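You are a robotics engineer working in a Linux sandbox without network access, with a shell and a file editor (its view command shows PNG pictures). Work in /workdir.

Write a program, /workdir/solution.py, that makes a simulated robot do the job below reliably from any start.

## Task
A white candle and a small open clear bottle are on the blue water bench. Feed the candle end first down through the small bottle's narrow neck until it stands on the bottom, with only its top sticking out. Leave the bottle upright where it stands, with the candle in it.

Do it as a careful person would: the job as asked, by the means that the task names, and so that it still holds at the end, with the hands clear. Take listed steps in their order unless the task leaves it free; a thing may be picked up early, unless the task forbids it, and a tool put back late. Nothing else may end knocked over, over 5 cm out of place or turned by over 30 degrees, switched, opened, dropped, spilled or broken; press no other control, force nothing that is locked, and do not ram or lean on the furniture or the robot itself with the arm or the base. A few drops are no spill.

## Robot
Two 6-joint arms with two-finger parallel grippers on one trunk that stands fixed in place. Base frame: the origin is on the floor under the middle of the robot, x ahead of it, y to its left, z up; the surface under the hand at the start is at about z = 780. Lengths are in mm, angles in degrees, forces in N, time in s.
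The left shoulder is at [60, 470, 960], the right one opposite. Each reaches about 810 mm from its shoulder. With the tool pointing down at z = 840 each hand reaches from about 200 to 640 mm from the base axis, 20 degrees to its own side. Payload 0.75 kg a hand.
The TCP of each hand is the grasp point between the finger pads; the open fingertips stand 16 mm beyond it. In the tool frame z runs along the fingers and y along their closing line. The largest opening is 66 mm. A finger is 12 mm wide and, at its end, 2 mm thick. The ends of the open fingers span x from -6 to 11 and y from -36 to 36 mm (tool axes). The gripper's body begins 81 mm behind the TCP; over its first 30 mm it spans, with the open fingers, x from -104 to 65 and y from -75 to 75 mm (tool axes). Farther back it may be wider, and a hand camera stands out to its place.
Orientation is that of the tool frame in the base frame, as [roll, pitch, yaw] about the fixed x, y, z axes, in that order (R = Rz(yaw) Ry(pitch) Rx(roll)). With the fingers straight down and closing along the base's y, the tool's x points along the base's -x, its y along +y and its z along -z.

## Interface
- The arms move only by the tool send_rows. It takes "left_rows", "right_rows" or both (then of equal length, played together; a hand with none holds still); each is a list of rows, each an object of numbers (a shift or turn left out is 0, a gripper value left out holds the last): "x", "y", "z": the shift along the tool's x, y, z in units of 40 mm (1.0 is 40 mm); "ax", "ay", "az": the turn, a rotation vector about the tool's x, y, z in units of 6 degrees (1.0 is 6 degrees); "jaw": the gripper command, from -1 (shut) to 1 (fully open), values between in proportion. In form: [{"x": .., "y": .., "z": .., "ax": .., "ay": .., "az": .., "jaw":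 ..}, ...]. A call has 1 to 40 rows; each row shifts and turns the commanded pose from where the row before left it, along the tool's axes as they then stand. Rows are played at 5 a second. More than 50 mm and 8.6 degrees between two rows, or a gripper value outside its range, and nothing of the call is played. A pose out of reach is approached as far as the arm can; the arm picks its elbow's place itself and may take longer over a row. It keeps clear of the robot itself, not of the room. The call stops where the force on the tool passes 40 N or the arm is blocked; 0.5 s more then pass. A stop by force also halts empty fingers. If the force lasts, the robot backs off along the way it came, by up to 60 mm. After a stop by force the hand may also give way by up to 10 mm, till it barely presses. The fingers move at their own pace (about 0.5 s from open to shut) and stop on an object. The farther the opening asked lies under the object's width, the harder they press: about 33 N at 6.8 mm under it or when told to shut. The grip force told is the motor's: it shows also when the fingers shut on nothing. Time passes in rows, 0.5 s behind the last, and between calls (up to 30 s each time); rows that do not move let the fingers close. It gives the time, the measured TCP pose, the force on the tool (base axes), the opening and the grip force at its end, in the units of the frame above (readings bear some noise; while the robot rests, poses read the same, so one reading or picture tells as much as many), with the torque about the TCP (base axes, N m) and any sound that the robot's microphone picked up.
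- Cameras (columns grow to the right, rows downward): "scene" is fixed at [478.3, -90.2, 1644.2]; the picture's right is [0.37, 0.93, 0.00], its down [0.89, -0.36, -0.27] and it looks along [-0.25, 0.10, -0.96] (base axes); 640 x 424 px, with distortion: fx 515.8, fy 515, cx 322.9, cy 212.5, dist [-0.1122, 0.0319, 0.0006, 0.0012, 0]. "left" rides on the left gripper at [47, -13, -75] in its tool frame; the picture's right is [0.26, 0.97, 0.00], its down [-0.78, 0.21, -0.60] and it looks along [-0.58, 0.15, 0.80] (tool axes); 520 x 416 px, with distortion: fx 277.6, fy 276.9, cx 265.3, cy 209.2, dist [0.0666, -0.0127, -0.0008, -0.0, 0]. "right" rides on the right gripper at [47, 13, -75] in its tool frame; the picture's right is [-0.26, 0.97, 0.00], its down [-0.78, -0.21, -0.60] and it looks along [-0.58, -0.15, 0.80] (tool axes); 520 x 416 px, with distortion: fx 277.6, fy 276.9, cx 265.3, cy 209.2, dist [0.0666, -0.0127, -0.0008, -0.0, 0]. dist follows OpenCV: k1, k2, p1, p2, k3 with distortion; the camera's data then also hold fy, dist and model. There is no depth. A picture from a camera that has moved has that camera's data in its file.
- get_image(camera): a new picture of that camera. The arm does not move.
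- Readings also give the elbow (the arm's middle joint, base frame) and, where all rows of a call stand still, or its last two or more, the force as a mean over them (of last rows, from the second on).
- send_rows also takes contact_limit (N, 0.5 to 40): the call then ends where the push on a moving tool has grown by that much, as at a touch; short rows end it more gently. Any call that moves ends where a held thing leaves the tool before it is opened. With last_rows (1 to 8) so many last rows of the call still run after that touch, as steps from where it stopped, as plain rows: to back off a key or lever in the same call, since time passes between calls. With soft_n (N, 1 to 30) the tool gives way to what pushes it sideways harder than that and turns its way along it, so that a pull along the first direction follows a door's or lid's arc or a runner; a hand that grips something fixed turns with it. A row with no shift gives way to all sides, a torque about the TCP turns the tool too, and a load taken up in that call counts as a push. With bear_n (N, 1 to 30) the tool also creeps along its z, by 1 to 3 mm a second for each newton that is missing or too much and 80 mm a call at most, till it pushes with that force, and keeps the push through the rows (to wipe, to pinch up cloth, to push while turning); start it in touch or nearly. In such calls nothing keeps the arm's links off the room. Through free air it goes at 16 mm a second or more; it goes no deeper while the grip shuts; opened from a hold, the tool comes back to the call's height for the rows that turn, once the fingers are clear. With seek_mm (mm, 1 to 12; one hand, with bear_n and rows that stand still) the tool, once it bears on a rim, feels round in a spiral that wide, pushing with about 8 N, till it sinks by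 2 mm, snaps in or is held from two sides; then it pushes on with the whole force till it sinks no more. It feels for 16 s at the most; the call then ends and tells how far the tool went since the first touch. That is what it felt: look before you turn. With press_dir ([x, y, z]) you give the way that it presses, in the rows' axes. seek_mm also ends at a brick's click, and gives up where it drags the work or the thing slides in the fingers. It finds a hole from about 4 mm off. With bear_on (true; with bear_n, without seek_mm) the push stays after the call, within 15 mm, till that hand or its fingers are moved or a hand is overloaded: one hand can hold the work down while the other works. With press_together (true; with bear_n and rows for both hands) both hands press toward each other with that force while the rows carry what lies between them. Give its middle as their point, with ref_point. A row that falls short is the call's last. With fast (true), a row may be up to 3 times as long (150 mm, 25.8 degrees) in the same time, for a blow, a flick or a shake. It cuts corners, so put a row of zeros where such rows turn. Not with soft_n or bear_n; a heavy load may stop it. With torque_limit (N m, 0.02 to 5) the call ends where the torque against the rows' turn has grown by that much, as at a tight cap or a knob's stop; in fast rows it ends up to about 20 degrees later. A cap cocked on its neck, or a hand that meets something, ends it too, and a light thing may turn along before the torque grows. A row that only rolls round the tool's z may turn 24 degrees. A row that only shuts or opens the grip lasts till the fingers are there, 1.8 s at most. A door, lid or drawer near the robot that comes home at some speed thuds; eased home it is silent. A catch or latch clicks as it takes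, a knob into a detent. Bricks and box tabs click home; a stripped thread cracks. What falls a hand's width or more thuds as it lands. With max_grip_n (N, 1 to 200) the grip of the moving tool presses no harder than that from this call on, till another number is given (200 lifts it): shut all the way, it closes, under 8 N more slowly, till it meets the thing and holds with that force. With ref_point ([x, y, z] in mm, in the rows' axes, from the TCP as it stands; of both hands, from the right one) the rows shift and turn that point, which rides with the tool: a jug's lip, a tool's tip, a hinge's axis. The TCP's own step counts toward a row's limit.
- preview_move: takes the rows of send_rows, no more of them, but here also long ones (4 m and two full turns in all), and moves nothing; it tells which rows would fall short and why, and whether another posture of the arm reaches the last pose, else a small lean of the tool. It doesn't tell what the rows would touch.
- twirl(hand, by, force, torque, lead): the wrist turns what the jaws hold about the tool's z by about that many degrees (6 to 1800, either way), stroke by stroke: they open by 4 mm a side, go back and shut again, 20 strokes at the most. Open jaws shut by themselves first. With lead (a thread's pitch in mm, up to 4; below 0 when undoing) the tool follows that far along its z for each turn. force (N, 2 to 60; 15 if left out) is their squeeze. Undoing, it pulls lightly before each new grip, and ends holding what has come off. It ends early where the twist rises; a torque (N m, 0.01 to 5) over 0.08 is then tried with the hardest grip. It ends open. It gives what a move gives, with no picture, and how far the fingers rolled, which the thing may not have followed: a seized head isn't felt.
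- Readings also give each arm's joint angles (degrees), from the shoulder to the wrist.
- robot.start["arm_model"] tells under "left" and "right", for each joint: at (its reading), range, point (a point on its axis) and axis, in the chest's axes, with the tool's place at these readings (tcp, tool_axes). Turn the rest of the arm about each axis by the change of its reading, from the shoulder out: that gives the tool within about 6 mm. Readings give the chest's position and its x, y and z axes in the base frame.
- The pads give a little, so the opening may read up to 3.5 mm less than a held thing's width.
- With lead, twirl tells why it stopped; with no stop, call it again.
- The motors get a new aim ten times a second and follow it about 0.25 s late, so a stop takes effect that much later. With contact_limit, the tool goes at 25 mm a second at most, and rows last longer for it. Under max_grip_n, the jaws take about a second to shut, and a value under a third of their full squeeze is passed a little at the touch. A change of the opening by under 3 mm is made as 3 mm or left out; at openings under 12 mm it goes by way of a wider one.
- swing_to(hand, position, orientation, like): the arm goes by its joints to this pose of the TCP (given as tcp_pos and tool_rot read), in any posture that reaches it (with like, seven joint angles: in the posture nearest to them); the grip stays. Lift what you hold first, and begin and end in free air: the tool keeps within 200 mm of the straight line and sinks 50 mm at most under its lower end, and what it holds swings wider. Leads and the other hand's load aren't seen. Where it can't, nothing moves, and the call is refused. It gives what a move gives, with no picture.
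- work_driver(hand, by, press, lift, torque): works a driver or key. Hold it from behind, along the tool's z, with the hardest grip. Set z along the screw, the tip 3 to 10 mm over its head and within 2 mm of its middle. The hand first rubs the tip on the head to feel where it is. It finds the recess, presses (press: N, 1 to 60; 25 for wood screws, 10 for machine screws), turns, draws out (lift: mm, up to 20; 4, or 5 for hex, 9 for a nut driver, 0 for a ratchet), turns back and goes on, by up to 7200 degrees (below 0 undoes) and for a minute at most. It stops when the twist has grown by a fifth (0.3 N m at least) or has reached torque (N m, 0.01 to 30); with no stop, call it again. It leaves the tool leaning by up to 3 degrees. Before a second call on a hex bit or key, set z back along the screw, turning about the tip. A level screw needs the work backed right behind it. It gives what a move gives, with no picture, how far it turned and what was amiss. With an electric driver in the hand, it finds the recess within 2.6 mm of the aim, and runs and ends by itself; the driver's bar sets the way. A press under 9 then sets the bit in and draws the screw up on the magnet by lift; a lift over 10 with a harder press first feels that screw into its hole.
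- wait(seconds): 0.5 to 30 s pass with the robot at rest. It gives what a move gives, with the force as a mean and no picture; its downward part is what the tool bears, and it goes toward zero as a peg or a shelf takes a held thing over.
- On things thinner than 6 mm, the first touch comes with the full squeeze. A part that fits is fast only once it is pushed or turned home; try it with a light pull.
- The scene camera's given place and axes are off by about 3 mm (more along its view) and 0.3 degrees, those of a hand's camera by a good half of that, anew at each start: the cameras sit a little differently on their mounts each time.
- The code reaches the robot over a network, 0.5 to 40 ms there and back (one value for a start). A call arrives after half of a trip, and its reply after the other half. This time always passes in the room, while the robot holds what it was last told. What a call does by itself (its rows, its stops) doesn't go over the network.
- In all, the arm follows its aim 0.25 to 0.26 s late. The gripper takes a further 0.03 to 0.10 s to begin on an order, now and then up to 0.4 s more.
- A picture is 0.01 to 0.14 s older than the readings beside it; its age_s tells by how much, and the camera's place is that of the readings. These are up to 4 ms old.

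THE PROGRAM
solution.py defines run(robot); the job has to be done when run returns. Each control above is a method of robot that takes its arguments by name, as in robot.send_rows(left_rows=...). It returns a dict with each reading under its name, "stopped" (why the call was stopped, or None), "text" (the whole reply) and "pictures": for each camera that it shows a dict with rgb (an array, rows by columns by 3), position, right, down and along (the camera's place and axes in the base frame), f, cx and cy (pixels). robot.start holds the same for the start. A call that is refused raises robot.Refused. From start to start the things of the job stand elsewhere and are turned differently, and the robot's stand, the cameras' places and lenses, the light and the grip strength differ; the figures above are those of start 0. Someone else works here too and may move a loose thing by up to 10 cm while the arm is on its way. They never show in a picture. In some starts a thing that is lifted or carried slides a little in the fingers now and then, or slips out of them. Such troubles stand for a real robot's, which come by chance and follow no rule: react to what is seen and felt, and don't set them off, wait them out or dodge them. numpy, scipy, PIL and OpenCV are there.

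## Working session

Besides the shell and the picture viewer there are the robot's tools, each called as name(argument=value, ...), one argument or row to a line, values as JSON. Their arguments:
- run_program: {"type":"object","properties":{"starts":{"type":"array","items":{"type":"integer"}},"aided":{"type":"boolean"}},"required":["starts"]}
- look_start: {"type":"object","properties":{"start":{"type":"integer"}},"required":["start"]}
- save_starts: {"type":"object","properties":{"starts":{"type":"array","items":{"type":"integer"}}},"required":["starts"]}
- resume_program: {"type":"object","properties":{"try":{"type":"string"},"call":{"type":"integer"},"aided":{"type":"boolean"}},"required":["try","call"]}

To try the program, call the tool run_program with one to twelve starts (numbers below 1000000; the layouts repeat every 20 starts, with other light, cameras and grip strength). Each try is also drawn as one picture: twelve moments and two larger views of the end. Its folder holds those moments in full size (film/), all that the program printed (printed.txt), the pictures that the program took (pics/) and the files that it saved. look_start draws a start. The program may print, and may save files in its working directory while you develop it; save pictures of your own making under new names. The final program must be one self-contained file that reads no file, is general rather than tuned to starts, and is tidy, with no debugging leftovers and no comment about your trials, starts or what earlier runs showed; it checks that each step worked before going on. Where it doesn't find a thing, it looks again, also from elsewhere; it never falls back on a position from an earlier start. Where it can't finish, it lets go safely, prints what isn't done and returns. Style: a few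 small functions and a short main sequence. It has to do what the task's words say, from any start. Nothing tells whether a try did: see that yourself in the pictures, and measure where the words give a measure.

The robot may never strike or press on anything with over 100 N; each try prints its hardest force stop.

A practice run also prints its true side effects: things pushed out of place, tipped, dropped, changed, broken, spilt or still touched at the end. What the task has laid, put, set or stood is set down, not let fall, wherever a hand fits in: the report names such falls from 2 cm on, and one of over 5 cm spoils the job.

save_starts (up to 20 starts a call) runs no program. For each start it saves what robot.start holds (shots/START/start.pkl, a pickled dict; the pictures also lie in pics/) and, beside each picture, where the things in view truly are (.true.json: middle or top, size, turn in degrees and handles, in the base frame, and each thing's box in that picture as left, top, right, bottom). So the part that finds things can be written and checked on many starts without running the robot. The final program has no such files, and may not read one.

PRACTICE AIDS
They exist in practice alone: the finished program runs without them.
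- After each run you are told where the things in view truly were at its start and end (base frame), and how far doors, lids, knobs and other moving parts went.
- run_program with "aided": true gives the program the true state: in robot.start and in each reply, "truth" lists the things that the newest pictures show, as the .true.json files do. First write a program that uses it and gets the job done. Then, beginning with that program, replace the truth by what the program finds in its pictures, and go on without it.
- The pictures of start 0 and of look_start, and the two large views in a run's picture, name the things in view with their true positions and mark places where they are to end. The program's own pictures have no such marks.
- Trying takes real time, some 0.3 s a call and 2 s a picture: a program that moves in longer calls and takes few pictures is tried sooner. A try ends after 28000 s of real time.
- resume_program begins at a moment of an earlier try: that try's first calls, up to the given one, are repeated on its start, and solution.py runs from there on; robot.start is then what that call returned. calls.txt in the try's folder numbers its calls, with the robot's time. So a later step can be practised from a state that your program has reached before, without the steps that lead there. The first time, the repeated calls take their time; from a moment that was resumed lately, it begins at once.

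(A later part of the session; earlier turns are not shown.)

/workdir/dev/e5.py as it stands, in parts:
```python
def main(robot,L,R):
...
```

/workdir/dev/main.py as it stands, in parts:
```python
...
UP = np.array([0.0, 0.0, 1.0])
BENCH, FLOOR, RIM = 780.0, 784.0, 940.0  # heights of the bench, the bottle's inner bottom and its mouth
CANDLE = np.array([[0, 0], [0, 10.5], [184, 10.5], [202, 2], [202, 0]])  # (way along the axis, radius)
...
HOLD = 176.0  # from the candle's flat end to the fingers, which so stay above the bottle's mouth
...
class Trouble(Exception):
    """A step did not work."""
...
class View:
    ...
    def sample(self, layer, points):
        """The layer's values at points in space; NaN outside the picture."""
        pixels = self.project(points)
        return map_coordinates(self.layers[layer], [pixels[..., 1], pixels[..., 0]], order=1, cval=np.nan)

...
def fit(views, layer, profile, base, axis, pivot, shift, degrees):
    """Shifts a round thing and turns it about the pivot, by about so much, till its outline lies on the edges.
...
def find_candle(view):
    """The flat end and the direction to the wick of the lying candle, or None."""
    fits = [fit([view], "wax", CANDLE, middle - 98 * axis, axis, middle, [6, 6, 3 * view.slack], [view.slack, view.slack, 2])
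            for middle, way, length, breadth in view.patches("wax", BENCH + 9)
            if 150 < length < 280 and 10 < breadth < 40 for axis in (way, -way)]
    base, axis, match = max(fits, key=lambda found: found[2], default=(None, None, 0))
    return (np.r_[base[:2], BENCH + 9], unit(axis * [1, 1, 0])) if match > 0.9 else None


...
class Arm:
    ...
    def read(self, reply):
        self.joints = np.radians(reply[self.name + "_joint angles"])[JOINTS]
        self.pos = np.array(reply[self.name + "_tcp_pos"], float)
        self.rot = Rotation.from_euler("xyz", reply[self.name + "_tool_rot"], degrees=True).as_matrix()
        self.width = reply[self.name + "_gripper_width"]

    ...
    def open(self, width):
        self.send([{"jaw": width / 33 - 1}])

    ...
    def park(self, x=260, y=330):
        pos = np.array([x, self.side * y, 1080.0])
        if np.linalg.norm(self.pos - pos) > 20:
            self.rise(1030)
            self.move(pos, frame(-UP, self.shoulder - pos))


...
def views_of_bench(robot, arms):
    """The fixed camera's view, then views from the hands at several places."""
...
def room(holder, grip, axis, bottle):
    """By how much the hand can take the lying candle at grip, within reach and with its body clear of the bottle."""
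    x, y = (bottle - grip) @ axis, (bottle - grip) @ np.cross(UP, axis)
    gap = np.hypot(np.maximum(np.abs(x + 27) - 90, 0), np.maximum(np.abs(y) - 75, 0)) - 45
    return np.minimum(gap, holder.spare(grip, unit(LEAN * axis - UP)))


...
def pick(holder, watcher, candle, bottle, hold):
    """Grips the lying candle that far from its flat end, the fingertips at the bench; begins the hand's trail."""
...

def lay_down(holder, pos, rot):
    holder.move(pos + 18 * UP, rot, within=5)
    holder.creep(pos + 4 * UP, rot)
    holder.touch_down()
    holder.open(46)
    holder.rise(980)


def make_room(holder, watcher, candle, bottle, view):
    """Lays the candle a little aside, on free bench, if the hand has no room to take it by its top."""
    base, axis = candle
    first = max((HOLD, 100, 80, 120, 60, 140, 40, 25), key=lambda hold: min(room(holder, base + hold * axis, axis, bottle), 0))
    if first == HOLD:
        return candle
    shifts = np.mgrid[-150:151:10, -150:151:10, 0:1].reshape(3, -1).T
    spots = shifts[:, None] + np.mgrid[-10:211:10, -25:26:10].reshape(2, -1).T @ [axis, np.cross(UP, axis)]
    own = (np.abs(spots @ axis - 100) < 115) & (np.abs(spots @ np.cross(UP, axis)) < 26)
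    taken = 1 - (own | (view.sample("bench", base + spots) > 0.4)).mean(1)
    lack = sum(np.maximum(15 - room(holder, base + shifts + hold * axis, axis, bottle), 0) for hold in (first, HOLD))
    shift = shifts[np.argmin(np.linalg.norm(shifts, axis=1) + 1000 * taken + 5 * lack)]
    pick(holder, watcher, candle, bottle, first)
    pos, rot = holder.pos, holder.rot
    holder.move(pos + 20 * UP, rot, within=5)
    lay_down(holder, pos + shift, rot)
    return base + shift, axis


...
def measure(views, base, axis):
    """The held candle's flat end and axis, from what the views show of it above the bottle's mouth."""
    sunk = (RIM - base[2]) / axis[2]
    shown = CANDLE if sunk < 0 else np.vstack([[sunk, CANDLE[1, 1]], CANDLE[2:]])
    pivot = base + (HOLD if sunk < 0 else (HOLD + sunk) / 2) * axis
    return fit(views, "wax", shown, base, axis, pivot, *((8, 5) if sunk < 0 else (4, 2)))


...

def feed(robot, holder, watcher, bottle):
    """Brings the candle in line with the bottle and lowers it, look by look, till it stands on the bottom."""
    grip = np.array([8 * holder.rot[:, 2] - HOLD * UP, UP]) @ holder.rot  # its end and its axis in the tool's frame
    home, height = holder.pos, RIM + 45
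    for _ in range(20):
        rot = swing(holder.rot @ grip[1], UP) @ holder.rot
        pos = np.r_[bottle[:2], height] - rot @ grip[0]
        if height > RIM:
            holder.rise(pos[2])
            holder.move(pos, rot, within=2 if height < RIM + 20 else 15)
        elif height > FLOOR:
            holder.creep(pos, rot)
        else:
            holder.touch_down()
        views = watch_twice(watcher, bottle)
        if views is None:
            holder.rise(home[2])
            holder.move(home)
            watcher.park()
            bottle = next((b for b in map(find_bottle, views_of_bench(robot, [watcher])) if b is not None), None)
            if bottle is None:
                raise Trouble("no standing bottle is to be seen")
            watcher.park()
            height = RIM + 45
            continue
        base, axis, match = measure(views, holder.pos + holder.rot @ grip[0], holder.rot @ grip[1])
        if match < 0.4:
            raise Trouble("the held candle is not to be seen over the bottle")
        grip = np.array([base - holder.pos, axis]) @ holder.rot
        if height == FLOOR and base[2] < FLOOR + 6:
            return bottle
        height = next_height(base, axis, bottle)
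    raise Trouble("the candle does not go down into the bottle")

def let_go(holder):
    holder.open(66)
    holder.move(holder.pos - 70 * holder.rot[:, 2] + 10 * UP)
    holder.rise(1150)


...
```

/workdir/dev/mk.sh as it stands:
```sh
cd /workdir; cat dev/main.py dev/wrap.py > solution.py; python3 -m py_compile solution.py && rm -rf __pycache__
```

```bash
cd /workdir && cat dev/wrap.py && cat dev/sm.py && ls
```

```text
# ======================= dev wrapper
import pickle as _pk, builtins as _bi, traceback as _tb
np.set_printoptions(precision=1, suppress=True, linewidth=200)
_LOG = []; _OUT = open('out.txt', 'w')
def _say(*a): _bi.print(len(_LOG) - 1, *a, file=_OUT, flush=True)
class _Proxy:
    def __init__(s, robot): s._r = robot; s.start = robot.start; s.Refused = robot.Refused; _LOG.append(('start', dict(robot.start))); s.last = {}
    def __getattr__(s, n):
        def f(**kw):
            r = getattr(s._r, n)(**kw); _LOG.append((('pic ' + kw['camera']) if n == 'get_image' else n, dict(r)))
            for t in r.get('truth') or []:
                if t['name'] in ('candle', 'school water bottle'):
                    v = (t['centre'], t['yaw'], t['tilt'])
                    if s.last.get(t['name']) != v and (n == 'get_image' or t['name'] != 'candle'): _say('   TRUTH', t['name'][:6], *v); s.last[t['name']] = v
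            return r
        return f
def _short(x):
    if isinstance(x, np.ndarray): return str(x.round(2) * 100 if x.shape == (3,) and abs(np.linalg.norm(x) - 1) < 1e-3 else x) if x.size <= 3 else 'M'
    if isinstance(x, (tuple, list)): return '(' + ' '.join(map(_short, x)) + ')'
    if isinstance(x, (float, np.floating)): return '%.2f' % x
    return str(x) if isinstance(x, (int, bool, np.bool_, str, type(None))) else type(x).__name__
def _trace(name, enter=False):
    g = globals()[name]
    def f(*a, **k):
        if enter: _say('==', name)
        r = g(*a, **k)
        if not enter: _say('  ', name, '->', _short(r))
        return r
    globals()[name] = f
for _n in ('find_candle', 'find_bottle', 'close_look', 'measure', 'next_height', 'stands_in'): _trace(_n)
for _n in ('survey', 'pick', 'make_room', 'stand_up', 'feed', 'let_go', 'put_back'): _trace(_n, True)
_fit = fit
def fit(views, layer, *a):
    r = _fit(views, layer, *a); _FITS.append((len(_LOG) - 1, layer, a, r, [(v.eye, v.axes) for v in views])); return r
_FITS = []
_move = Arm.move
def _mv(s, pos, rot=None, **k):
    n = len(_LOG); rot_ = s.rot if rot is None else rot
    _move(s, pos, rot, **k)
    _say('move', s.name[0], np.array(pos, float), 'calls', len(_LOG) - n, 'err', s.pos - pos, np.degrees(turn_vector(s.rot @ rot_.T)), 'w', s.width, 'F', _LOG[-1][1][s.name + '_wrist_force'], 't', _LOG[-1][1]['t'])
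Arm.move = _mv
_init = Trouble.__init__
def _ti(s, *a): _init(s, *a); _say('TROUBLE', *a)
Trouble.__init__ = _ti
_run = run
def run(robot):
    try: _run(_Proxy(robot))
    except Exception: _say(_tb.format_exc()); raise
    finally: _pk.dump(_LOG, open('log.pkl', 'wb')); _pk.dump(_FITS, open('fits.pkl', 'wb'))
import sys,glob,re,pickle,numpy as np
# summary of a batch
for d in sorted(glob.glob(f'/workdir/runs/{sys.argv[1]}_start*'),key=lambda d:int(d.split('start')[-1])):
    T=open(d+'/out.txt').read().splitlines()
    ms=[re.findall(r'[-\d.]+\)$',l)[0][:-1] for l in T if 'measure ->' in l]
    ws=[]
    for l in T:
        m=re.search(r'move l.* w ([\d.]+)',l)
        if m and float(m[1])<25 and (not ws or abs(float(m[1])-float(ws[-1]))>.35): ws.append(m[1])
    print(d.split('/')[-1],'|',' '.join(l.split()[-1] for l in T if '==' in l),'| q',' '.join(ms),'| w',' '.join(ws))
    for l in T:
        if 'TROUBLE' in l or 'Traceback' in l or '-> None' in l: print('      ',l[:150])
    b=[l for l in T if 'TRUTH school' in l]
    if len(b)>1: print('       bottle:',' ; '.join(x.replace('   TRUTH school','') for x in b[:8]))
dev
pics
runs
shots
solution.py
start0
```

```bash
cd /workdir && sed -n 246,312p dev/main.py
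```

```text
        raise Trouble(f"the {self.name} arm does not reach {pos.round()}")

    def path(self, pos, rot, step):
        """Joint angles along the straight way to the pose."""
        start_pos, start_rot = self.chain(self.joints)[:2]
        vector, path = turn_vector(rot @ start_rot.T), [self.joints]
        count = int(max(np.linalg.norm(pos - start_pos) / step, np.degrees(np.linalg.norm(vector)) / 6)) + 1
        for k in np.arange(1, count + 1) / count:
            path.append(self.solve(start_pos + k * (pos - start_pos), turn(k * vector) @ start_rot, path[-1]))
        return path[1:]

    def rows(self, path):
        """Rows that aim each joint a little ahead of the path, the way it is going."""
        at, aims = self.joints, [self.joints + self.lead]
        for joints in path:
            going = np.abs(joints - at) > np.radians(0.08)
            self.lead = np.where(going, np.sign(joints - at) * PLAY, self.lead)
            aims += [at + self.lead] * (len(aims) == 1)
            at = np.where(going, joints, at)
            aims.append(at + self.lead)
        poses = [self.chain(aim)[:2] for aim in aims]
        for (pos, rot), (next_pos, next_rot) in zip(poses, poses[1:]):
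            vector = turn_vector(rot.T @ next_rot)
            count = int(max(np.linalg.norm(next_pos - pos) / 48, np.degrees(np.linalg.norm(vector)) / 8.3)) + 1
            for k in range(count):
                values = np.r_[(next_pos - pos) @ rot @ turn(vector * k / count) / 40, np.degrees(vector) / 6] / count
                yield dict(zip(("x", "y", "z", "ax", "ay", "az"), values.tolist()))
        yield {"x": 0.0}

    def send(self, rows):
        for first in range(0, len(rows), 40):
            try:
                reply = self.robot.send_rows(**{self.name + "_rows": rows[first:first + 40]})
            except self.robot.Refused as refusal:
                raise Trouble(refusal) from refusal
            self.read(reply)
            if reply["stopped"]:
                self.lead = np.zeros(6)
                raise Trouble(reply["stopped"])

    def move(self, pos, rot=None, within=15.0, step=25.0):
        """Goes straight to the pose, and corrects till it is that near."""
        pos, rot = np.asarray(pos, float), self.rot if rot is None else rot
        for _ in range(3):
            self.send(list(self.rows(self.path(pos, rot, step))))
            if np.linalg.norm(self.pos - pos) < within:
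                return

    def rise(self, height):
        pos = np.r_[self.pos[:2], height]
        if self.pos[2] < height - 4:
            self.move(pos, self.leant(pos, self.rot) if self.rot[2, 2] < -0.7 else self.rot)

    def creep(self, pos, rot=None):
        self.move(pos, rot, within=np.inf, step=5)

    def touch_down(self):
        """Goes down in small steps till the tool follows no more, and then stops pressing."""
        for _ in range(10):
            height = self.pos[2]
            self.creep(self.pos - 4 * UP)
            if self.pos[2] > height - 1.2:
                return self.send([dict(zip("xyz", (4 * UP @ self.rot / 40).tolist()))])
        raise Trouble("the hand met nothing on its way down")

    def open(self, width):
        self.send([{"jaw": width / 33 - 1}])
```

```bash
cd /workdir && cp dev/main.py dev/main_v2.py && python3 - <<'E'
p='dev/main.py'; s=open(p).read()
def rep(a,b):
    global s
    assert s.count(a)==1,a
    s=s.replace(a,b)
rep('''    fits = [fit([view], "wax", CANDLE, middle - 98 * axis, axis, middle, [6, 6, 3 * view.slack], [view.slack, view.slack, 2])
''','''    shift, degrees = [6, 6, 3 * view.slack], [view.slack, view.slack, 2]
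    fits = [fit([view], "wax", CANDLE, middle - 98 * axis, axis, middle, shift, degrees)
''')
rep('''def make_room(holder, watcher, candle, bottle, view):
    """Lays the candle a little aside, on free bench, if the hand has no room to take it by its top."""
    base, axis = candle
    first = max((HOLD, 100, 80, 120, 60, 140, 40, 25), key=lambda hold: min(room(holder, base + hold * axis, axis, bottle), 0))
    if first == HOLD:
        return candle
    shifts = np.mgrid[-150:151:10, -150:151:10, 0:1].reshape(3, -1).T
    spots = shifts[:, None] + np.mgrid[-10:211:10, -25:26:10].reshape(2, -1).T @ [axis, np.cross(UP, axis)]
    own = (np.abs(spots @ axis - 100) < 115) & (np.abs(spots @ np.cross(UP, axis)) < 26)
    taken = 1 - (own | (view.sample("bench", base + spots) > 0.4)).mean(1)
    lack = sum(np.maximum(15 - room(holder, base + shifts + hold * axis, axis, bottle), 0) for hold in (first, HOLD))
    shift = shifts[np.argmin(np.linalg.norm(shifts, axis=1) + 1000 * taken + 5 * lack)]
    pick(holder, watcher, candle, bottle, first)
''','''def free_shift(holder, candle, bottle, view, holds):
    """A short shift that brings the candle onto free bench, with room for the hand at each of these holds."""
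    base, axis = candle
    shifts = np.mgrid[-150:151:10, -150:151:10, 0:1].reshape(3, -1).T
    spots = shifts[:, None] + np.mgrid[-10:211:10, -25:26:10].reshape(2, -1).T @ [axis, np.cross(UP, axis)]
    own = (np.abs(spots @ axis - 100) < 115) & (np.abs(spots @ np.cross(UP, axis)) < 26)
    taken = 1 - (own | (view.sample("bench", base + spots) > 0.4)).mean(1)
    lack = sum(np.maximum(15 - room(holder, base + shifts + hold * axis, axis, bottle), 0) for hold in holds)
    return shifts[np.argmin(np.linalg.norm(shifts, axis=1) + 1000 * taken + 5 * lack)]


def make_room(holder, watcher, candle, bottle, view):
    """Lays the candle a little aside if the hand has no room to take it by its top; gives where it then lies."""
    base, axis = candle
    holds = (HOLD, 100, 80, 120, 60, 140, 40, 25)
    first = max(holds, key=lambda hold: min(room(holder, base + hold * axis, axis, bottle), 0))
    if first == HOLD:
        return candle
    shift = free_shift(holder, candle, bottle, view, (first, HOLD))
    pick(holder, watcher, candle, bottle, first)
''')
rep('''def lay_down(holder, pos, rot):
''','''def lay_down(holder, pos, rot):
    """Sets the held candle down on the bench and leaves it."""
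''')
rep('''    sunk = (RIM - base[2]) / axis[2]
''','''    sunk = min((RIM - base[2]) / axis[2], HOLD)
''')
rep('''def feed(robot, holder, watcher, bottle):
''','''def find_bottle_again(robot, watcher):
    """The foot of a bottle that is no longer where it was."""
    watcher.park()
    bottle = next((foot for foot in map(find_bottle, views_of_bench(robot, [watcher])) if foot is not None), None)
    watcher.park()
    if bottle is None:
        raise Trouble("no standing bottle is to be seen")
    return bottle


def feed(robot, holder, watcher, bottle):
''')
rep('''            watcher.park()
            bottle = next((b for b in map(find_bottle, views_of_bench(robot, [watcher])) if b is not None), None)
            if bottle is None:
                raise Trouble("no standing bottle is to be seen")
            watcher.park()
            height = RIM + 45
''','''            bottle, height = find_bottle_again(robot, watcher), RIM + 45
''')
rep('''def let_go(holder):
''','''def let_go(holder):
    """Opens the fingers and draws them off the candle."""
''')
open(p,'w').write(s)
E
awk 'length>120{print FILENAME": "FNR}' dev/main.py; sh dev/mk.sh; wc -l solution.py
```

```text
660 solution.py
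```

run_program(
  starts=[1000,1004,1007,1010,1012,1014,1015,1016,1018,1019],
  aided=false,
)

```text
start 1000: the program ran to its end; ended at 91 s after 63 calls; force stops 0; side effects: none; picture: runs/021_start1000/film.png
truly, at the start (base frame, mm): candle middle [420.0, 70.0, 789.0], turned 0.0 degrees; school bottle top [391.0, -156.0, 784.0], turned 115.0 degrees; school water bottle middle [391.0, -156.0, 860.0], turned 115.0 degrees; bottle cap middle [400.0, -270.0, 788.0], turned -90.0 degrees; urn tap lever middle [535.0, -340.0, 953.0], turned to 0.0 degrees (shut 0.0, open 60.0); urn heat dial middle [582.0, -280.0, 831.0], turned to 180.0 degrees (shut 180.0, open 0.0); urn middle [665.0, -340.0, 975.0], turned -90.0 degrees; hand-wash bucket tap middle [595.0, 320.0, 1009.0], turned to 0.0 degrees (shut 0.0, open 90.0); urn lid middle [691.0, -340.0, 1187.0], turned -90.0 degrees; catch basin middle [520.0, 320.0, 815.0], turned 134.0 degrees; bottled water with its pump middle [707.0, -10.0, 960.0], turned -90.0 degrees
truly, at the end (base frame, mm): candle middle [393.0, -161.0, 884.0], turned 5.0 degrees; urn tap lever middle [535.0, -340.0, 953.0], turned to 0.0 degrees (shut 0.0, open 60.0); school water bottle middle [391.0, -156.0, 860.0], turned 115.0 degrees; bottle cap middle [400.0, -270.0, 788.0], turned -90.0 degrees; hand-wash bucket tap middle [595.0, 320.0, 1009.0], turned to 0.0 degrees (shut 0.0, open 90.0); blue drinking cup middle [421.0, 520.0, 833.0], turned -12.0 degrees; catch basin middle [520.0, 320.0, 815.0], turned 134.0 degrees; urn heat dial middle [582.0, -280.0, 831.0], turned to 180.0 degrees (shut 180.0, open 0.0); urn lid middle [691.0, -340.0, 1187.0], turned -90.0 degrees
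truly, parts that move: urn tap lever turns from 0 (shut) to 60 (open) degrees: 0 at the start, 0 to 0 on the way, 0 at the end; urn heat dial turns from 180 (shut) to 0 (open) degrees: 180 at the start, 180 to 180 on the way, 180 at the end; hand-wash bucket tap turns from 0 (shut) to 90 (open) degrees: 0 at the start, 0 to 0 on the way, 0 at the end
The candle stands in the bottle.

start 1004: the program ran to its end; ended at 115 s after 91 calls; force stops 0; side effects: none; picture: runs/021_start1004/film.png
truly, at the start (base frame, mm): candle middle [320.0, 170.0, 789.0], turned 0.0 degrees; school bottle top [326.0, -7.0, 784.0], turned -172.0 degrees; school water bottle middle [326.0, -7.0, 860.0], turned -172.0 degrees; urn tap lever middle [435.0, -240.0, 953.0], turned to 0.0 degrees (shut 0.0, open 60.0); bottle cap middle [300.0, -170.0, 788.0], turned -90.0 degrees; urn heat dial middle [482.0, -180.0, 831.0], turned to 180.0 degrees (shut 180.0, open 0.0); bottled water with its pump middle [607.0, 90.0, 960.0], turned -90.0 degrees; urn middle [565.0, -240.0, 975.0], turned -90.0 degrees; catch basin middle [420.0, 420.0, 815.0], turned 134.0 degrees; hand-wash bucket middle [627.0, 420.0, 1080.0], turned -90.0 degrees; bucket riser middle [650.0, 420.0, 870.0], turned -90.0 degrees; blue drinking cup middle [321.0, 620.0, 833.0], turned -12.0 degrees
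truly, at the end (base frame, mm): candle middle [328.0, -7.0, 884.0], turned -2.0 degrees; urn tap lever middle [435.0, -240.0, 953.0], turned to 0.0 degrees (shut 0.0, open 60.0); catch basin middle [420.0, 420.0, 815.0], turned 134.0 degrees; bottle cap middle [300.0, -170.0, 788.0], turned -90.0 degrees; urn heat dial middle [482.0, -180.0, 831.0], turned to 180.0 degrees (shut 180.0, open 0.0); blue drinking cup middle [321.0, 620.0, 833.0], turned -12.0 degrees; hand-wash bucket middle [627.0, 420.0, 1080.0], turned -90.0 degrees; urn middle [565.0, -240.0, 975.0], turned -90.0 degrees; school water bottle middle [326.0, -7.0, 860.0], turned -172.0 degrees; bucket riser middle [650.0, 420.0, 870.0], turned -90.0 degrees
truly, parts that move: urn tap lever turns from 0 (shut) to 60 (open) degrees: 0 at the start, 0 to 0 on the way, 0 at the end; urn heat dial turns from 180 (shut) to 0 (open) degrees: 180 at the start, 180 to 180 on the way, 180 at the end; hand-wash bucket tap turns from 0 (shut) to 90 (open) degrees: 0 at the start, 0 to 0 on the way, 0 at the end
The candle stands in the bottle.

start 1007: the program ran to its end; ended at 91 s after 65 calls; force stops 0; side effects: none; picture: runs/021_start1007/film.png
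truly, at the start (base frame, mm): candle middle [370.0, 120.0, 789.0], turned 0.0 degrees; school bottle top [365.0, -93.0, 784.0], turned -83.0 degrees; school water bottle middle [365.0, -93.0, 860.0], turned -83.0 degrees; urn tap lever middle [485.0, -290.0, 953.0], turned to 0.0 degrees (shut 0.0, open 60.0); bottle cap middle [350.0, -220.0, 788.0], turned -90.0 degrees; urn heat dial middle [532.0, -230.0, 831.0], turned to 180.0 degrees (shut 180.0, open 0.0); catch basin middle [470.0, 370.0, 815.0], turned 134.0 degrees; bottled water with its pump middle [657.0, 40.0, 960.0], turned -90.0 degrees; urn middle [615.0, -290.0, 975.0], turned -90.0 degrees; hand-wash bucket middle [677.0, 370.0, 1080.0], turned -90.0 degrees
truly, at the end (base frame, mm): candle middle [370.0, -96.0, 884.0], turned 5.0 degrees; school bottle top [365.0, -93.0, 784.0], turned -83.0 degrees; urn tap lever middle [485.0, -290.0, 953.0], turned to 0.0 degrees (shut 0.0, open 60.0); bottle cap middle [350.0, -220.0, 788.0], turned -90.0 degrees; catch basin middle [470.0, 370.0, 815.0], turned 134.0 degrees; school water bottle middle [365.0, -93.0, 860.0], turned -83.0 degrees; urn heat dial middle [532.0, -230.0, 831.0], turned to 180.0 degrees (shut 180.0, open 0.0); urn middle [615.0, -290.0, 975.0], turned -90.0 degrees
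truly, parts that move: urn tap lever turns from 0 (shut) to 60 (open) degrees: 0 at the start, 0 to 0 on the way, 0 at the end; urn heat dial turns from 180 (shut) to 0 (open) degrees: 180 at the start, 180 to 180 on the way, 180 at the end; water treatment plunger slides from 0 (shut) to 16 (open) mm: -0 at the start, -0 to -0 on the way, -0 at the end; hand-wash bucket tap turns from 0 (shut) to 90 (open) degrees: 0 at the start, 0 to 0 on the way, 0 at the end
The candle stands in the bottle.

start 1010: the program ran to its end; ended at 88 s after 60 calls; force stops 0; side effects: none; picture: runs/021_start1010/film.png
truly, at the start (base frame, mm): candle middle [420.0, 120.0, 789.0], turned 0.0 degrees; school bottle top [407.0, -142.0, 784.0], turned 8.0 degrees; school water bottle middle [407.0, -142.0, 860.0], turned 8.0 degrees; urn tap lever middle [535.0, -290.0, 953.0], turned to 0.0 degrees (shut 0.0, open 60.0); catch basin middle [520.0, 370.0, 815.0], turned 134.0 degrees; bottle cap middle [400.0, -220.0, 788.0], turned -90.0 degrees; urn heat dial middle [582.0, -230.0, 831.0], turned to 180.0 degrees (shut 180.0, open 0.0); bottled water with its pump middle [707.0, 40.0, 960.0], turned -90.0 degrees; urn lid middle [691.0, -290.0, 1187.0], turned -90.0 degrees; hand-wash bucket middle [727.0, 370.0, 1080.0], turned -90.0 degrees; blue drinking cup middle [421.0, 570.0, 833.0], turned -12.0 degrees; bucket riser middle [750.0, 370.0, 870.0], turned -90.0 degrees
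truly, at the end (base frame, mm): candle middle [407.0, -144.0, 884.0], turned 9.0 degrees; school bottle top [407.0, -142.0, 784.0], turned 8.0 degrees; urn tap lever middle [535.0, -290.0, 953.0], turned to 0.0 degrees (shut 0.0, open 60.0); school water bottle middle [407.0, -142.0, 860.0], turned 8.0 degrees; bottle cap middle [400.0, -220.0, 788.0], turned -90.0 degrees; catch basin middle [520.0, 370.0, 815.0], turned 134.0 degrees; blue drinking cup middle [421.0, 570.0, 833.0], turned -12.0 degrees; urn heat dial middle [582.0, -230.0, 831.0], turned to 180.0 degrees (shut 180.0, open 0.0); urn lid middle [691.0, -290.0, 1187.0], turned -90.0 degrees
truly, parts that move: urn tap lever turns from 0 (shut) to 60 (open) degrees: 0 at the start, 0 to 0 on the way, 0 at the end; urn heat dial turns from 180 (shut) to 0 (open) degrees: 180 at the start, 180 to 180 on the way, 180 at the end; hand-wash bucket tap turns from 0 (shut) to 90 (open) degrees: 0 at the start, 0 to 0 on the way, 0 at the end
The candle stands in the bottle.

start 1012: the program ran to its end; ended at 144 s after 108 calls; force stops 0; side effects: none; picture: runs/021_start1012/film.png
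truly, at the start (base frame, mm): candle middle [370.0, 70.0, 789.0], turned 0.0 degrees; school bottle top [393.0, -102.0, 784.0], turned -141.0 degrees; urn tap lever middle [485.0, -340.0, 953.0], turned to 0.0 degrees (shut 0.0, open 60.0); school water bottle middle [393.0, -102.0, 860.0], turned -141.0 degrees; bottle cap middle [350.0, -270.0, 788.0], turned -90.0 degrees; urn heat dial middle [532.0, -280.0, 831.0], turned to 180.0 degrees (shut 180.0, open 0.0); urn middle [615.0, -340.0, 975.0], turned -90.0 degrees; hand-wash bucket tap middle [545.0, 320.0, 1009.0], turned to 0.0 degrees (shut 0.0, open 90.0); bottled water with its pump middle [657.0, -10.0, 960.0], turned -90.0 degrees; catch basin middle [470.0, 320.0, 815.0], turned 134.0 degrees
truly, at the end (base frame, mm): candle middle [394.0, -101.0, 884.0], turned 18.0 degrees; urn tap lever middle [485.0, -340.0, 953.0], turned to 0.0 degrees (shut 0.0, open 60.0); hand-wash bucket tap middle [545.0, 320.0, 1009.0], turned to 0.0 degrees (shut 0.0, open 90.0); bottle cap middle [350.0, -270.0, 788.0], turned -90.0 degrees; blue drinking cup middle [371.0, 520.0, 833.0], turned -12.0 degrees; catch basin middle [470.0, 320.0, 815.0], turned 134.0 degrees; school water bottle middle [393.0, -102.0, 860.0], turned -141.0 degrees; urn heat dial middle [532.0, -280.0, 831.0], turned to 180.0 degrees (shut 180.0, open 0.0); urn middle [615.0, -340.0, 975.0], turned -90.0 degrees; hand-wash bucket middle [677.0, 320.0, 1080.0], turned -90.0 degrees
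truly, parts that move: urn tap lever turns from 0 (shut) to 60 (open) degrees: 0 at the start, 0 to 0 on the way, 0 at the end; urn heat dial turns from 180 (shut) to 0 (open) degrees: 180 at the start, 180 to 180 on the way, 180 at the end; hand-wash bucket tap turns from 0 (shut) to 90 (open) degrees: 0 at the start, 0 to 0 on the way, 0 at the end; filter tap turns from 0 (shut) to 90 (open) degrees: 0 at the start, 0 to 0 on the way, 0 at the end; water treatment plunger slides from 0 (shut) to 16 (open) mm: -0 at the start, -0 to -0 on the way, -0 at the end
The candle stands in the bottle.

start 1014: the program ran to its end; ended at 94 s after 65 calls; force stops 0; side effects: none; picture: runs/021_start1014/film.png
truly, at the start (base frame, mm): candle middle [370.0, 70.0, 789.0], turned 0.0 degrees; school bottle top [357.0, -173.0, 784.0], turned 147.0 degrees; school water bottle middle [357.0, -173.0, 860.0], turned 147.0 degrees; urn tap lever middle [485.0, -340.0, 953.0], turned to 0.0 degrees (shut 0.0, open 60.0); bottle cap middle [350.0, -270.0, 788.0], turned -90.0 degrees; catch basin middle [470.0, 320.0, 815.0], turned 134.0 degrees; urn heat dial middle [532.0, -280.0, 831.0], turned to 180.0 degrees (shut 180.0, open 0.0); bottled water with its pump middle [657.0, -10.0, 960.0], turned -90.0 degrees; urn middle [615.0, -340.0, 975.0], turned -90.0 degrees; bucket riser middle [700.0, 320.0, 870.0], turned -90.0 degrees
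truly, at the end (base frame, mm): candle middle [359.0, -172.0, 884.0], turned 15.0 degrees; urn tap lever middle [485.0, -340.0, 953.0], turned to 0.0 degrees (shut 0.0, open 60.0); school water bottle middle [357.0, -173.0, 860.0], turned 147.0 degrees; bottle cap middle [350.0, -270.0, 788.0], turned -90.0 degrees; blue drinking cup middle [371.0, 520.0, 833.0], turned -12.0 degrees; catch basin middle [470.0, 320.0, 815.0], turned 134.0 degrees; urn heat dial middle [532.0, -280.0, 831.0], turned to 180.0 degrees (shut 180.0, open 0.0); urn middle [615.0, -340.0, 975.0], turned -90.0 degrees; hand-wash bucket middle [677.0, 320.0, 1080.0], turned -90.0 degrees
truly, parts that move: urn tap lever turns from 0 (shut) to 60 (open) degrees: 0 at the start, 0 to 0 on the way, 0 at the end; urn heat dial turns from 180 (shut) to 0 (open) degrees: 180 at the start, 180 to 180 on the way, 180 at the end
The candle stands in the bottle.

start 1015: the program ran to its end; ended at 111 s after 84 calls; force stops 0; side effects: none; picture: runs/021_start1015/film.png
truly, at the start (base frame, mm): candle middle [370.0, 70.0, 789.0], turned 0.0 degrees; school bottle top [382.0, -107.0, 784.0], turned 59.0 degrees; school water bottle middle [382.0, -107.0, 860.0], turned 59.0 degrees; urn tap lever middle [485.0, -340.0, 953.0], turned to 0.0 degrees (shut 0.0, open 60.0); bottle cap middle [350.0, -270.0, 788.0], turned -90.0 degrees; urn heat dial middle [532.0, -280.0, 831.0], turned to 180.0 degrees (shut 180.0, open 0.0); hand-wash bucket tap middle [545.0, 320.0, 1009.0], turned to 0.0 degrees (shut 0.0, open 90.0); urn middle [615.0, -340.0, 975.0], turned -90.0 degrees; bottled water with its pump middle [657.0, -10.0, 960.0], turned -90.0 degrees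; catch basin middle [470.0, 320.0, 815.0], turned 134.0 degrees; urn lid middle [641.0, -340.0, 1187.0], turned -90.0 degrees; hand-wash bucket middle [677.0, 320.0, 1080.0], turned -90.0 degrees
truly, at the end (base frame, mm): candle middle [385.0, -107.0, 884.0], turned 7.0 degrees; school bottle top [382.0, -107.0, 784.0], turned 59.0 degrees; urn tap lever middle [485.0, -340.0, 953.0], turned to 0.0 degrees (shut 0.0, open 60.0); hand-wash bucket tap middle [545.0, 320.0, 1009.0], turned to 0.0 degrees (shut 0.0, open 90.0); bottle cap middle [350.0, -270.0, 788.0], turned -90.0 degrees; blue drinking cup middle [371.0, 520.0, 833.0], turned -12.0 degrees; school water bottle middle [382.0, -107.0, 860.0], turned 59.0 degrees; catch basin middle [470.0, 320.0, 815.0], turned 134.0 degrees; urn heat dial middle [532.0, -280.0, 831.0], turned to 180.0 degrees (shut 180.0, open 0.0); urn lid middle [641.0, -340.0, 1187.0], turned -90.0 degrees; urn middle [615.0, -340.0, 975.0], turned -90.0 degrees; hand-wash bucket middle [677.0, 320.0, 1080.0], turned -90.0 degrees
truly, parts that move: urn tap lever turns from 0 (shut) to 60 (open) degrees: 0 at the start, 0 to 0 on the way, 0 at the end; urn heat dial turns from 180 (shut) to 0 (open) degrees: 180 at the start, 180 to 180 on the way, 180 at the end; hand-wash bucket tap turns from 0 (shut) to 90 (open) degrees: 0 at the start, 0 to 0 on the way, 0 at the end; water treatment plunger slides from 0 (shut) to 16 (open) mm: -0 at the start, -0 to -0 on the way, -0 at the end
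The candle stands in the bottle.

start 1016: the program ran to its end; ended at 121 s after 91 calls; force stops 0; side effects: none; picture: runs/021_start1016/film.png
truly, at the start (base frame, mm): candle middle [370.0, 170.0, 789.0], turned 0.0 degrees; school bottle top [343.0, 15.0, 784.0], turned 20.0 degrees; school water bottle middle [343.0, 15.0, 860.0], turned 20.0 degrees; urn tap lever middle [485.0, -240.0, 953.0], turned to 0.0 degrees (shut 0.0, open 60.0); bottle cap middle [350.0, -170.0, 788.0], turned -90.0 degrees; catch basin middle [470.0, 420.0, 815.0], turned 134.0 degrees; urn heat dial middle [532.0, -180.0, 831.0], turned to 180.0 degrees (shut 180.0, open 0.0); hand-wash bucket middle [677.0, 420.0, 1080.0], turned -90.0 degrees; urn middle [615.0, -240.0, 975.0], turned -90.0 degrees; urn lid middle [641.0, -240.0, 1187.0], turned -90.0 degrees; bottled water with its pump middle [657.0, 90.0, 960.0], turned -90.0 degrees; blue drinking cup middle [371.0, 620.0, 833.0], turned -12.0 degrees; bucket riser middle [700.0, 420.0, 870.0], turned -90.0 degrees
truly, at the end (base frame, mm): candle middle [349.0, 17.0, 884.0], turned 15.0 degrees; urn tap lever middle [485.0, -240.0, 953.0], turned to 0.0 degrees (shut 0.0, open 60.0); bottle cap middle [350.0, -170.0, 788.0], turned -90.0 degrees; catch basin middle [470.0, 420.0, 815.0], turned 134.0 degrees; urn heat dial middle [532.0, -180.0, 831.0], turned to 180.0 degrees (shut 180.0, open 0.0); urn lid middle [641.0, -240.0, 1187.0], turned -90.0 degrees; school water bottle middle [343.0, 15.0, 860.0], turned 20.0 degrees; urn middle [615.0, -240.0, 975.0], turned -90.0 degrees
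truly, parts that move: urn tap lever turns from 0 (shut) to 60 (open) degrees: 0 at the start, 0 to 0 on the way, 0 at the end; urn heat dial turns from 180 (shut) to 0 (open) degrees: 180 at the start, 180 to 180 on the way, 180 at the end; hand-wash bucket tap turns from 0 (shut) to 90 (open) degrees: 0 at the start, 0 to 0 on the way, 0 at the end
The candle stands in the bottle.

start 1018: the program ran to its end; ended at 118 s after 88 calls; force stops 0; side effects: none; picture: runs/021_start1018/film.png
truly, at the start (base frame, mm): candle middle [320.0, 170.0, 789.0], turned 0.0 degrees; school bottle top [301.0, 16.0, 784.0], turned -170.0 degrees; school water bottle middle [301.0, 16.0, 860.0], turned -170.0 degrees; hand-wash bucket tap middle [495.0, 420.0, 1009.0], turned to 0.0 degrees (shut 0.0, open 90.0); bottle cap middle [300.0, -170.0, 788.0], turned -90.0 degrees; urn tap lever middle [435.0, -240.0, 953.0], turned to 0.0 degrees (shut 0.0, open 60.0); urn heat dial middle [482.0, -180.0, 831.0], turned to 180.0 degrees (shut 180.0, open 0.0); catch basin middle [420.0, 420.0, 815.0], turned 134.0 degrees; bottled water with its pump middle [607.0, 90.0, 960.0], turned -90.0 degrees; urn middle [565.0, -240.0, 975.0], turned -90.0 degrees; hand-wash bucket middle [627.0, 420.0, 1080.0], turned -90.0 degrees; bucket riser middle [650.0, 420.0, 870.0], turned -90.0 degrees; blue drinking cup middle [321.0, 620.0, 833.0], turned -12.0 degrees
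truly, at the end (base frame, mm): candle middle [303.0, 15.0, 884.0], turned 3.0 degrees; urn tap lever middle [435.0, -240.0, 953.0], turned to 0.0 degrees (shut 0.0, open 60.0); hand-wash bucket tap middle [495.0, 420.0, 1009.0], turned to 0.0 degrees (shut 0.0, open 90.0); catch basin middle [420.0, 420.0, 815.0], turned 134.0 degrees; bottle cap middle [300.0, -170.0, 788.0], turned -90.0 degrees; urn heat dial middle [482.0, -180.0, 831.0], turned to 180.0 degrees (shut 180.0, open 0.0); hand-wash bucket middle [627.0, 420.0, 1080.0], turned -90.0 degrees; school water bottle middle [301.0, 16.0, 860.0], turned -170.0 degrees; urn middle [565.0, -240.0, 975.0], turned -90.0 degrees; bucket riser middle [650.0, 420.0, 870.0], turned -90.0 degrees
truly, parts that move: hand-wash bucket tap turns from 0 (shut) to 90 (open) degrees: 0 at the start, 0 to 0 on the way, 0 at the end; urn tap lever turns from 0 (shut) to 60 (open) degrees: 0 at the start, 0 to 0 on the way, 0 at the end; urn heat dial turns from 180 (shut) to 0 (open) degrees: 180 at the start, 180 to 180 on the way, 180 at the end
The candle stands in the bottle.

start 1019: the program ran to its end; ended at 88 s after 61 calls; force stops 0; side effects: none; picture: runs/021_start1019/film.png
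truly, at the start (base frame, mm): candle middle [420.0, 120.0, 789.0], turned 0.0 degrees; school bottle top [426.0, -150.0, 784.0], turned 177.0 degrees; school water bottle middle [426.0, -150.0, 860.0], turned 177.0 degrees; urn tap lever middle [535.0, -290.0, 953.0], turned to 0.0 degrees (shut 0.0, open 60.0); bottle cap middle [400.0, -220.0, 788.0], turned -90.0 degrees; urn heat dial middle [582.0, -230.0, 831.0], turned to 180.0 degrees (shut 180.0, open 0.0); hand-wash bucket tap middle [595.0, 370.0, 1009.0], turned to 0.0 degrees (shut 0.0, open 90.0); urn middle [665.0, -290.0, 975.0], turned -90.0 degrees
truly, at the end (base frame, mm): candle middle [426.0, -148.0, 884.0], turned 14.0 degrees; school bottle top [426.0, -150.0, 784.0], turned 177.0 degrees; urn tap lever middle [535.0, -290.0, 953.0], turned to 0.0 degrees (shut 0.0, open 60.0); school water bottle middle [426.0, -150.0, 860.0], turned 177.0 degrees; bottle cap middle [400.0, -220.0, 788.0], turned -90.0 degrees; hand-wash bucket tap middle [595.0, 370.0, 1009.0], turned to 0.0 degrees (shut 0.0, open 90.0); catch basin middle [520.0, 370.0, 815.0], turned 134.0 degrees; blue drinking cup middle [421.0, 570.0, 833.0], turned -12.0 degrees; urn heat dial middle [582.0, -230.0, 831.0], turned to 180.0 degrees (shut 180.0, open 0.0)
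truly, parts that move: urn tap lever turns from 0 (shut) to 60 (open) degrees: 0 at the start, 0 to 0 on the way, 0 at the end; urn heat dial turns from 180 (shut) to 0 (open) degrees: 180 at the start, 180 to 180 on the way, 180 at the end; hand-wash bucket tap turns from 0 (shut) to 90 (open) degrees: 0 at the start, 0 to 0 on the way, 0 at the end
The candle stands in the bottle.
```

```bash
cd /workdir/dev && python3 sm.py 021
```

```text
021_start1000 | survey make_room pick stand_up feed let_go | q 0.96 0.93 0.93 0.71 0.74 0.77 0.70 0.89 | w 19.2
021_start1004 | survey make_room pick pick stand_up feed let_go | q 0.85 1.00 0.99 0.99 0.86 0.77 0.77 0.57 0.84 | w 19.3
021_start1007 | survey make_room pick stand_up feed let_go | q 0.95 0.92 0.97 0.92 0.77 0.78 0.72 0.69 0.81 | w 19.4
021_start1010 | survey make_room pick stand_up feed let_go | q 0.93 0.97 0.94 0.90 0.73 0.71 0.62 1.00 | w 19.5
021_start1012 | survey make_room pick put_back survey make_room pick pick stand_up feed let_go | q 0.97 1.00 0.85 0.93 0.72 0.70 0.78 0.77 0.92 | w 19.3
       17 TROUBLE the fingers came down beside their place on the candle
021_start1014 | survey make_room pick stand_up feed let_go | q 0.92 0.96 0.97 0.93 0.77 0.71 0.63 0.57 1.00 | w 19.3 18.9
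021_start1015 | survey make_room pick pick stand_up feed let_go | q 0.98 0.90 0.95 0.86 0.82 0.80 0.70 0.84 | w 19.4
021_start1016 | survey make_room pick pick stand_up feed let_go | q 0.77 0.93 0.94 0.86 0.65 0.76 0.60 0.62 0.78 | w 19.4
021_start1018 | survey make_room pick pick stand_up feed let_go | q 0.78 0.93 0.88 0.86 0.79 0.77 0.65 0.77 | w 19.2
021_start1019 | survey make_room pick stand_up feed let_go | q 0.99 0.85 0.93 0.90 0.82 0.85 0.76 0.69 0.89 | w 19.4
```

View /workdir/runs/021_start1012/film.png

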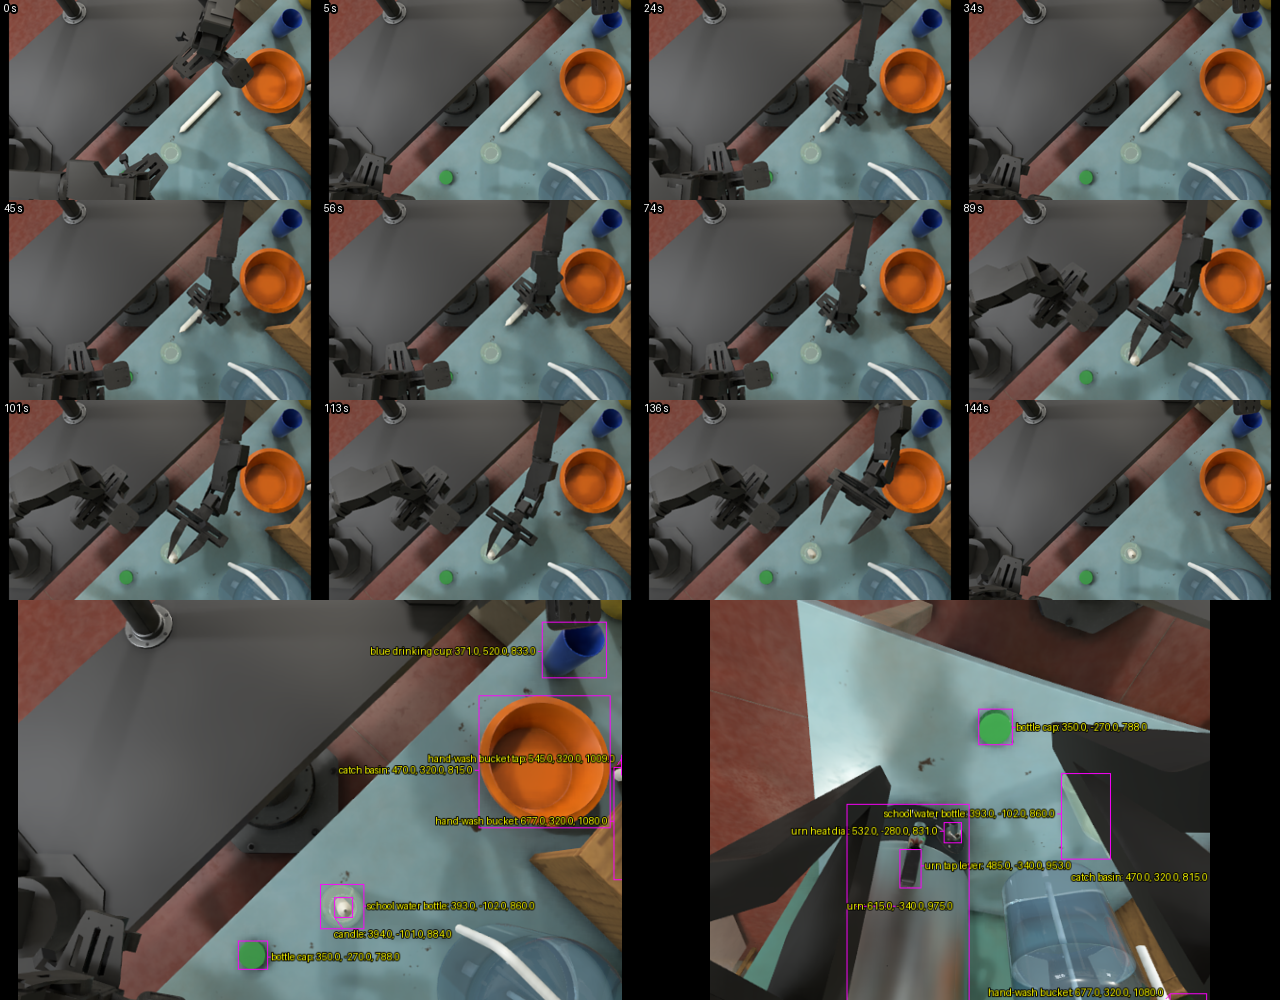

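```bash
cd /workdir && head -60 runs/021_start1012/out.txt | cut -c1-200; ls runs/021_start1012/pics | head -30
```

```text
0 == survey
1 move l [ 260.  330. 1080.] calls 1 err [-2.7  1.   1.1] [-0.6 -0.5 -0. ] w 66.0 F [9.1, -7.9, 6.0] t 2.9
2 move r [ 260. -330. 1080.] calls 1 err [-0.6  0.9  3.3] [ 0.5 -0.5 -0.3] w 66.0 F [8.7, 8.3, 5.0] t 5.2
3    find_bottle -> [389.  -95.6 780. ]
3    find_candle -> ([366.1 177.6 789. ] [   0. -100.   -0.])
3 == make_room
3 == pick
5 move l [366.1  77.6 980. ] calls 1 err [ 2.  -0.5 -9.9] [ 1.   0.9 -0.1] w 46.0 F [-12.3, 15.8, -4.0] t 11.6
6 move r [ 294.  -260.2 1060. ] calls 1 err [ 0.5 -0.1 -5.7] [-0.9  0.7 -0.1] w 66.0 F [-6.1, -6.5, -3.6] t 13.5
8    close_look -> ([371.7 170.2 790.7] [  -1. -100.    0.] M)
9 move l [370.8  70.2 865. ] calls 1 err [1.2 0.4 1.9] [-0.2  0.   0.1] w 46.0 F [2.4, -3.1, 6.0] t 15.5
10    close_look -> ([370.8 170.9 782.6] [  -2. -100.   -0.] M)
11 move l [369.2  70.9 820. ] calls 1 err [-0.3 -0.6  0.6] [-0.  0.  0.] w 46.0 F [2.9, -3.4, 5.8] t 16.9
12    close_look -> ([370.9 173.7 781.9] [  -2. -100.   -0.] M)
13 move l [369.2  73.7 800. ] calls 1 err [-1.3 -0.4 -0.7] [ 0.1 -0.1 -0.1] w 46.0 F [1.4, -3.2, 5.9] t 18.9
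14 move l [367.9  73.3 795.3] calls 1 err [-0.3  0.6 -0.1] [ 0.1  0.1 -0. ] w 46.0 F [-6.5, 6.8, 4.3] t 20.0
15 move l [367.6  73.9 791.2] calls 1 err [0.1 0.  4. ] [0. 0. 0.] w 46.0 F [-3.6, 2.7, 9.5] t 21.1
17    close_look -> ([370.7 176.5 773. ] [  -4. -100.    0.] M)
17 TROUBLE the fingers came down beside their place on the candle
17 == put_back
18 == survey
19 move l [ 367.5   73.9 1030. ] calls 1 err [ 0.4  0.6 -0.1] [ 0.1  0.1 -0.1] w 66.0 F [-15.9, 18.0, -9.7] t 26.6
20 move l [ 260.  330. 1080.] calls 1 err [-3.1  2.7  3.7] [-1.  -0.7  0.1] w 66.0 F [9.3, -8.4, 6.8] t 31.7
21 move r [ 260. -330. 1080.] calls 1 err [-1.1 -3.8  4.3] [ 0.9 -0.8  0.3] w 66.0 F [7.9, 6.7, 4.2] t 33.6
22    find_bottle -> [388.8 -95.6 780. ]
22    find_candle -> ([366.  177.4 789. ] [   0. -100.   -0.])
22 == make_room
22 == pick
24 move l [366.1  77.4 980. ] calls 1 err [ 1.7 -1.3 -7.1] [0.9 0.5 0. ] w 46.0 F [-12.9, 16.0, -4.1] t 39.9
25 move r [ 293.8 -260.1 1060. ] calls 1 err [ 0.   0.7 -7.2] [-0.8  1.  -0.1] w 66.0 F [-7.5, -7.3, -4.5] t 41.8
27    close_look -> ([371.5 171.4 789.7] [  -1. -100.    0.] M)
28 move l [370.7  71.4 865. ] calls 1 err [-0.4 -0.8  0.7] [0.  0.3 0.1] w 46.0 F [2.5, -1.7, 5.6] t 43.9
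29    close_look -> ([370.8 171.9 781.9] [  -2. -100.    0.] M)
30 move l [369.2  71.9 820. ] calls 1 err [0.4 0.8 0.1] [ 0.1 -0.  -0.1] w 46.0 F [2.2, -2.2, 5.3] t 45.3
31    close_look -> ([370.6 175.  781.4] [  -2. -100.    0.] M)
32 move l [368.9  75.  800. ] calls 1 err [-0.4 -0.6  0.9] [ 0.1 -0.2 -0.1] w 46.0 F [2.4, -3.7, 5.9] t 47.0
33 move l [368.5  74.4 796.9] calls 1 err [ 0.   0.3 -0.4] [ 0.   0.1 -0. ] w 46.0 F [1.4, -2.3, 4.7] t 48.2
34 move l [368.5  74.7 792.5] calls 1 err [ 0.6 -0.2  2.5] [-0.1 -0.1 -0.1] w 46.2 F [7.0, -7.5, 11.9] t 49.3
35 move l [369.1  74.5 791. ] calls 1 err [0.2 0.  4. ] [-0.1  0.  -0.1] w 46.5 F [3.3, -3.2, 15.4] t 50.4
37    close_look -> ([371.  174.5 781.9] [  -2. -100.    0.] M)
39 move l [368.3  74.2 814.9] calls 1 err [-0.3  1.5 -4.2] [ 0.4 -0.  -0.1] w 19.3 F [-0.8, 1.1, -9.3] t 53.2
40 move l [368.3 104.2 812.9] calls 1 err [-0.7 -1.3  0.7] [0.  0.  0.2] w 19.3 F [12.1, -15.4, -5.9] t 54.5
41 move l [368.3 104.2 798.9] calls 1 err [-0.5  0.   2. ] [-0.1  0.1  0.2] w 19.3 F [1.9, -3.5, 4.5] t 56.0
42 move l [367.8 104.2 796.9] calls 1 err [-0.1  0.7 -0.3] [-0.   0.  -0.1] w 19.3 F [0.6, -1.7, 4.8] t 57.1
43 move l [367.7 104.9 792.6] calls 1 err [ 0.6 -0.2  2.6] [-0.1 -0.1  0. ] w 19.3 F [0.9, -2.8, 10.3] t 58.2
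44 move l [368.3 104.7 791.2] calls 1 err [ 0.2 -0.1  4. ] [0. 0. 0.] w 19.3 F [2.7, -1.4, 16.3] t 59.4
47 move l [369.8 104.9 980. ] calls 1 err [-1.7  0.8 -1.5] [ 0.1  0.3 -0.4] w 46.2 F [-1.1, 0.3, -7.7] t 64.3
47 == pick
49 move l [366.1  31.4 980. ] calls 1 err [ 0.7  0.2 -1.3] [ 0.5 -0.1 -0.1] w 46.2 F [-14.4, 20.1, -5.8] t 66.6
51    close_look -> ([369.3 212.7 790.8] [   0. -100.    0.] M)
52 move l [369.6  36.7 865. ] calls 1 err [ 0.9 -1.4  1.2] [-0.4 -0.1  0.4] w 46.2 F [1.8, -4.2, 5.9] t 68.6
53    close_look -> ([368.9 204.1 781.6] [  -1. -100.   -0.] M)
54 move l [367.3  28.2 820. ] calls 1 err [-1.1 -0.2  0.3] [ 0.1  0.3 -0.3] w 46.2 F [-9.7, 14.2, 2.8] t 70.0
55    close_look -> ([369.3 205.6 781.4] [  -1. -100.   -0.] M)
56 move l [367.5  29.6 800. ] calls 1 err [-0.   0.6 -0.1] [ 0.1 -0.   0.2] w 46.2 F [2.4, -4.1, 5.3] t 72.0
57 move l [367.5  30.2 795.9] calls 1 err [-0.1  0.7  0. ] [0. 0. 0.] w 46.2 F [1.9, -4.1, 5.2] t 73.1
58 move l [367.4  30.9 791.9] calls 1 err [0.  0.1 3. ] [0. 0. 0.] w 46.0 F [-0.1, -0.9, 10.5] t 74.2
60    close_look -> ([369.6 206.1 778.5] [  -2. -100.    0.] M)
61 == stand_up
62 move l [ 368.    31.5 1000. ] calls 1 err [ 0.6 -0.9  0.7] [ 0.1 -0.  -0.1] w 19.3 F [-15.0, 22.2, -9.2] t 78.8
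000_left.json
000_left.png
000_right.json
000_right.png
000_scene.json
000_scene.png
004_scene.json
004_scene.png
009_right.json
009_right.png
010_left.json
010_left.png
012_left.json
012_left.png
015_left.json
015_left.png
020_left.json
020_left.png
027_scene.json
027_scene.png
032_right.json
032_right.png
033_left.json
033_left.png
035_left.json
035_left.png
038_left.json
038_left.png
045_left.json
045_left.png
```

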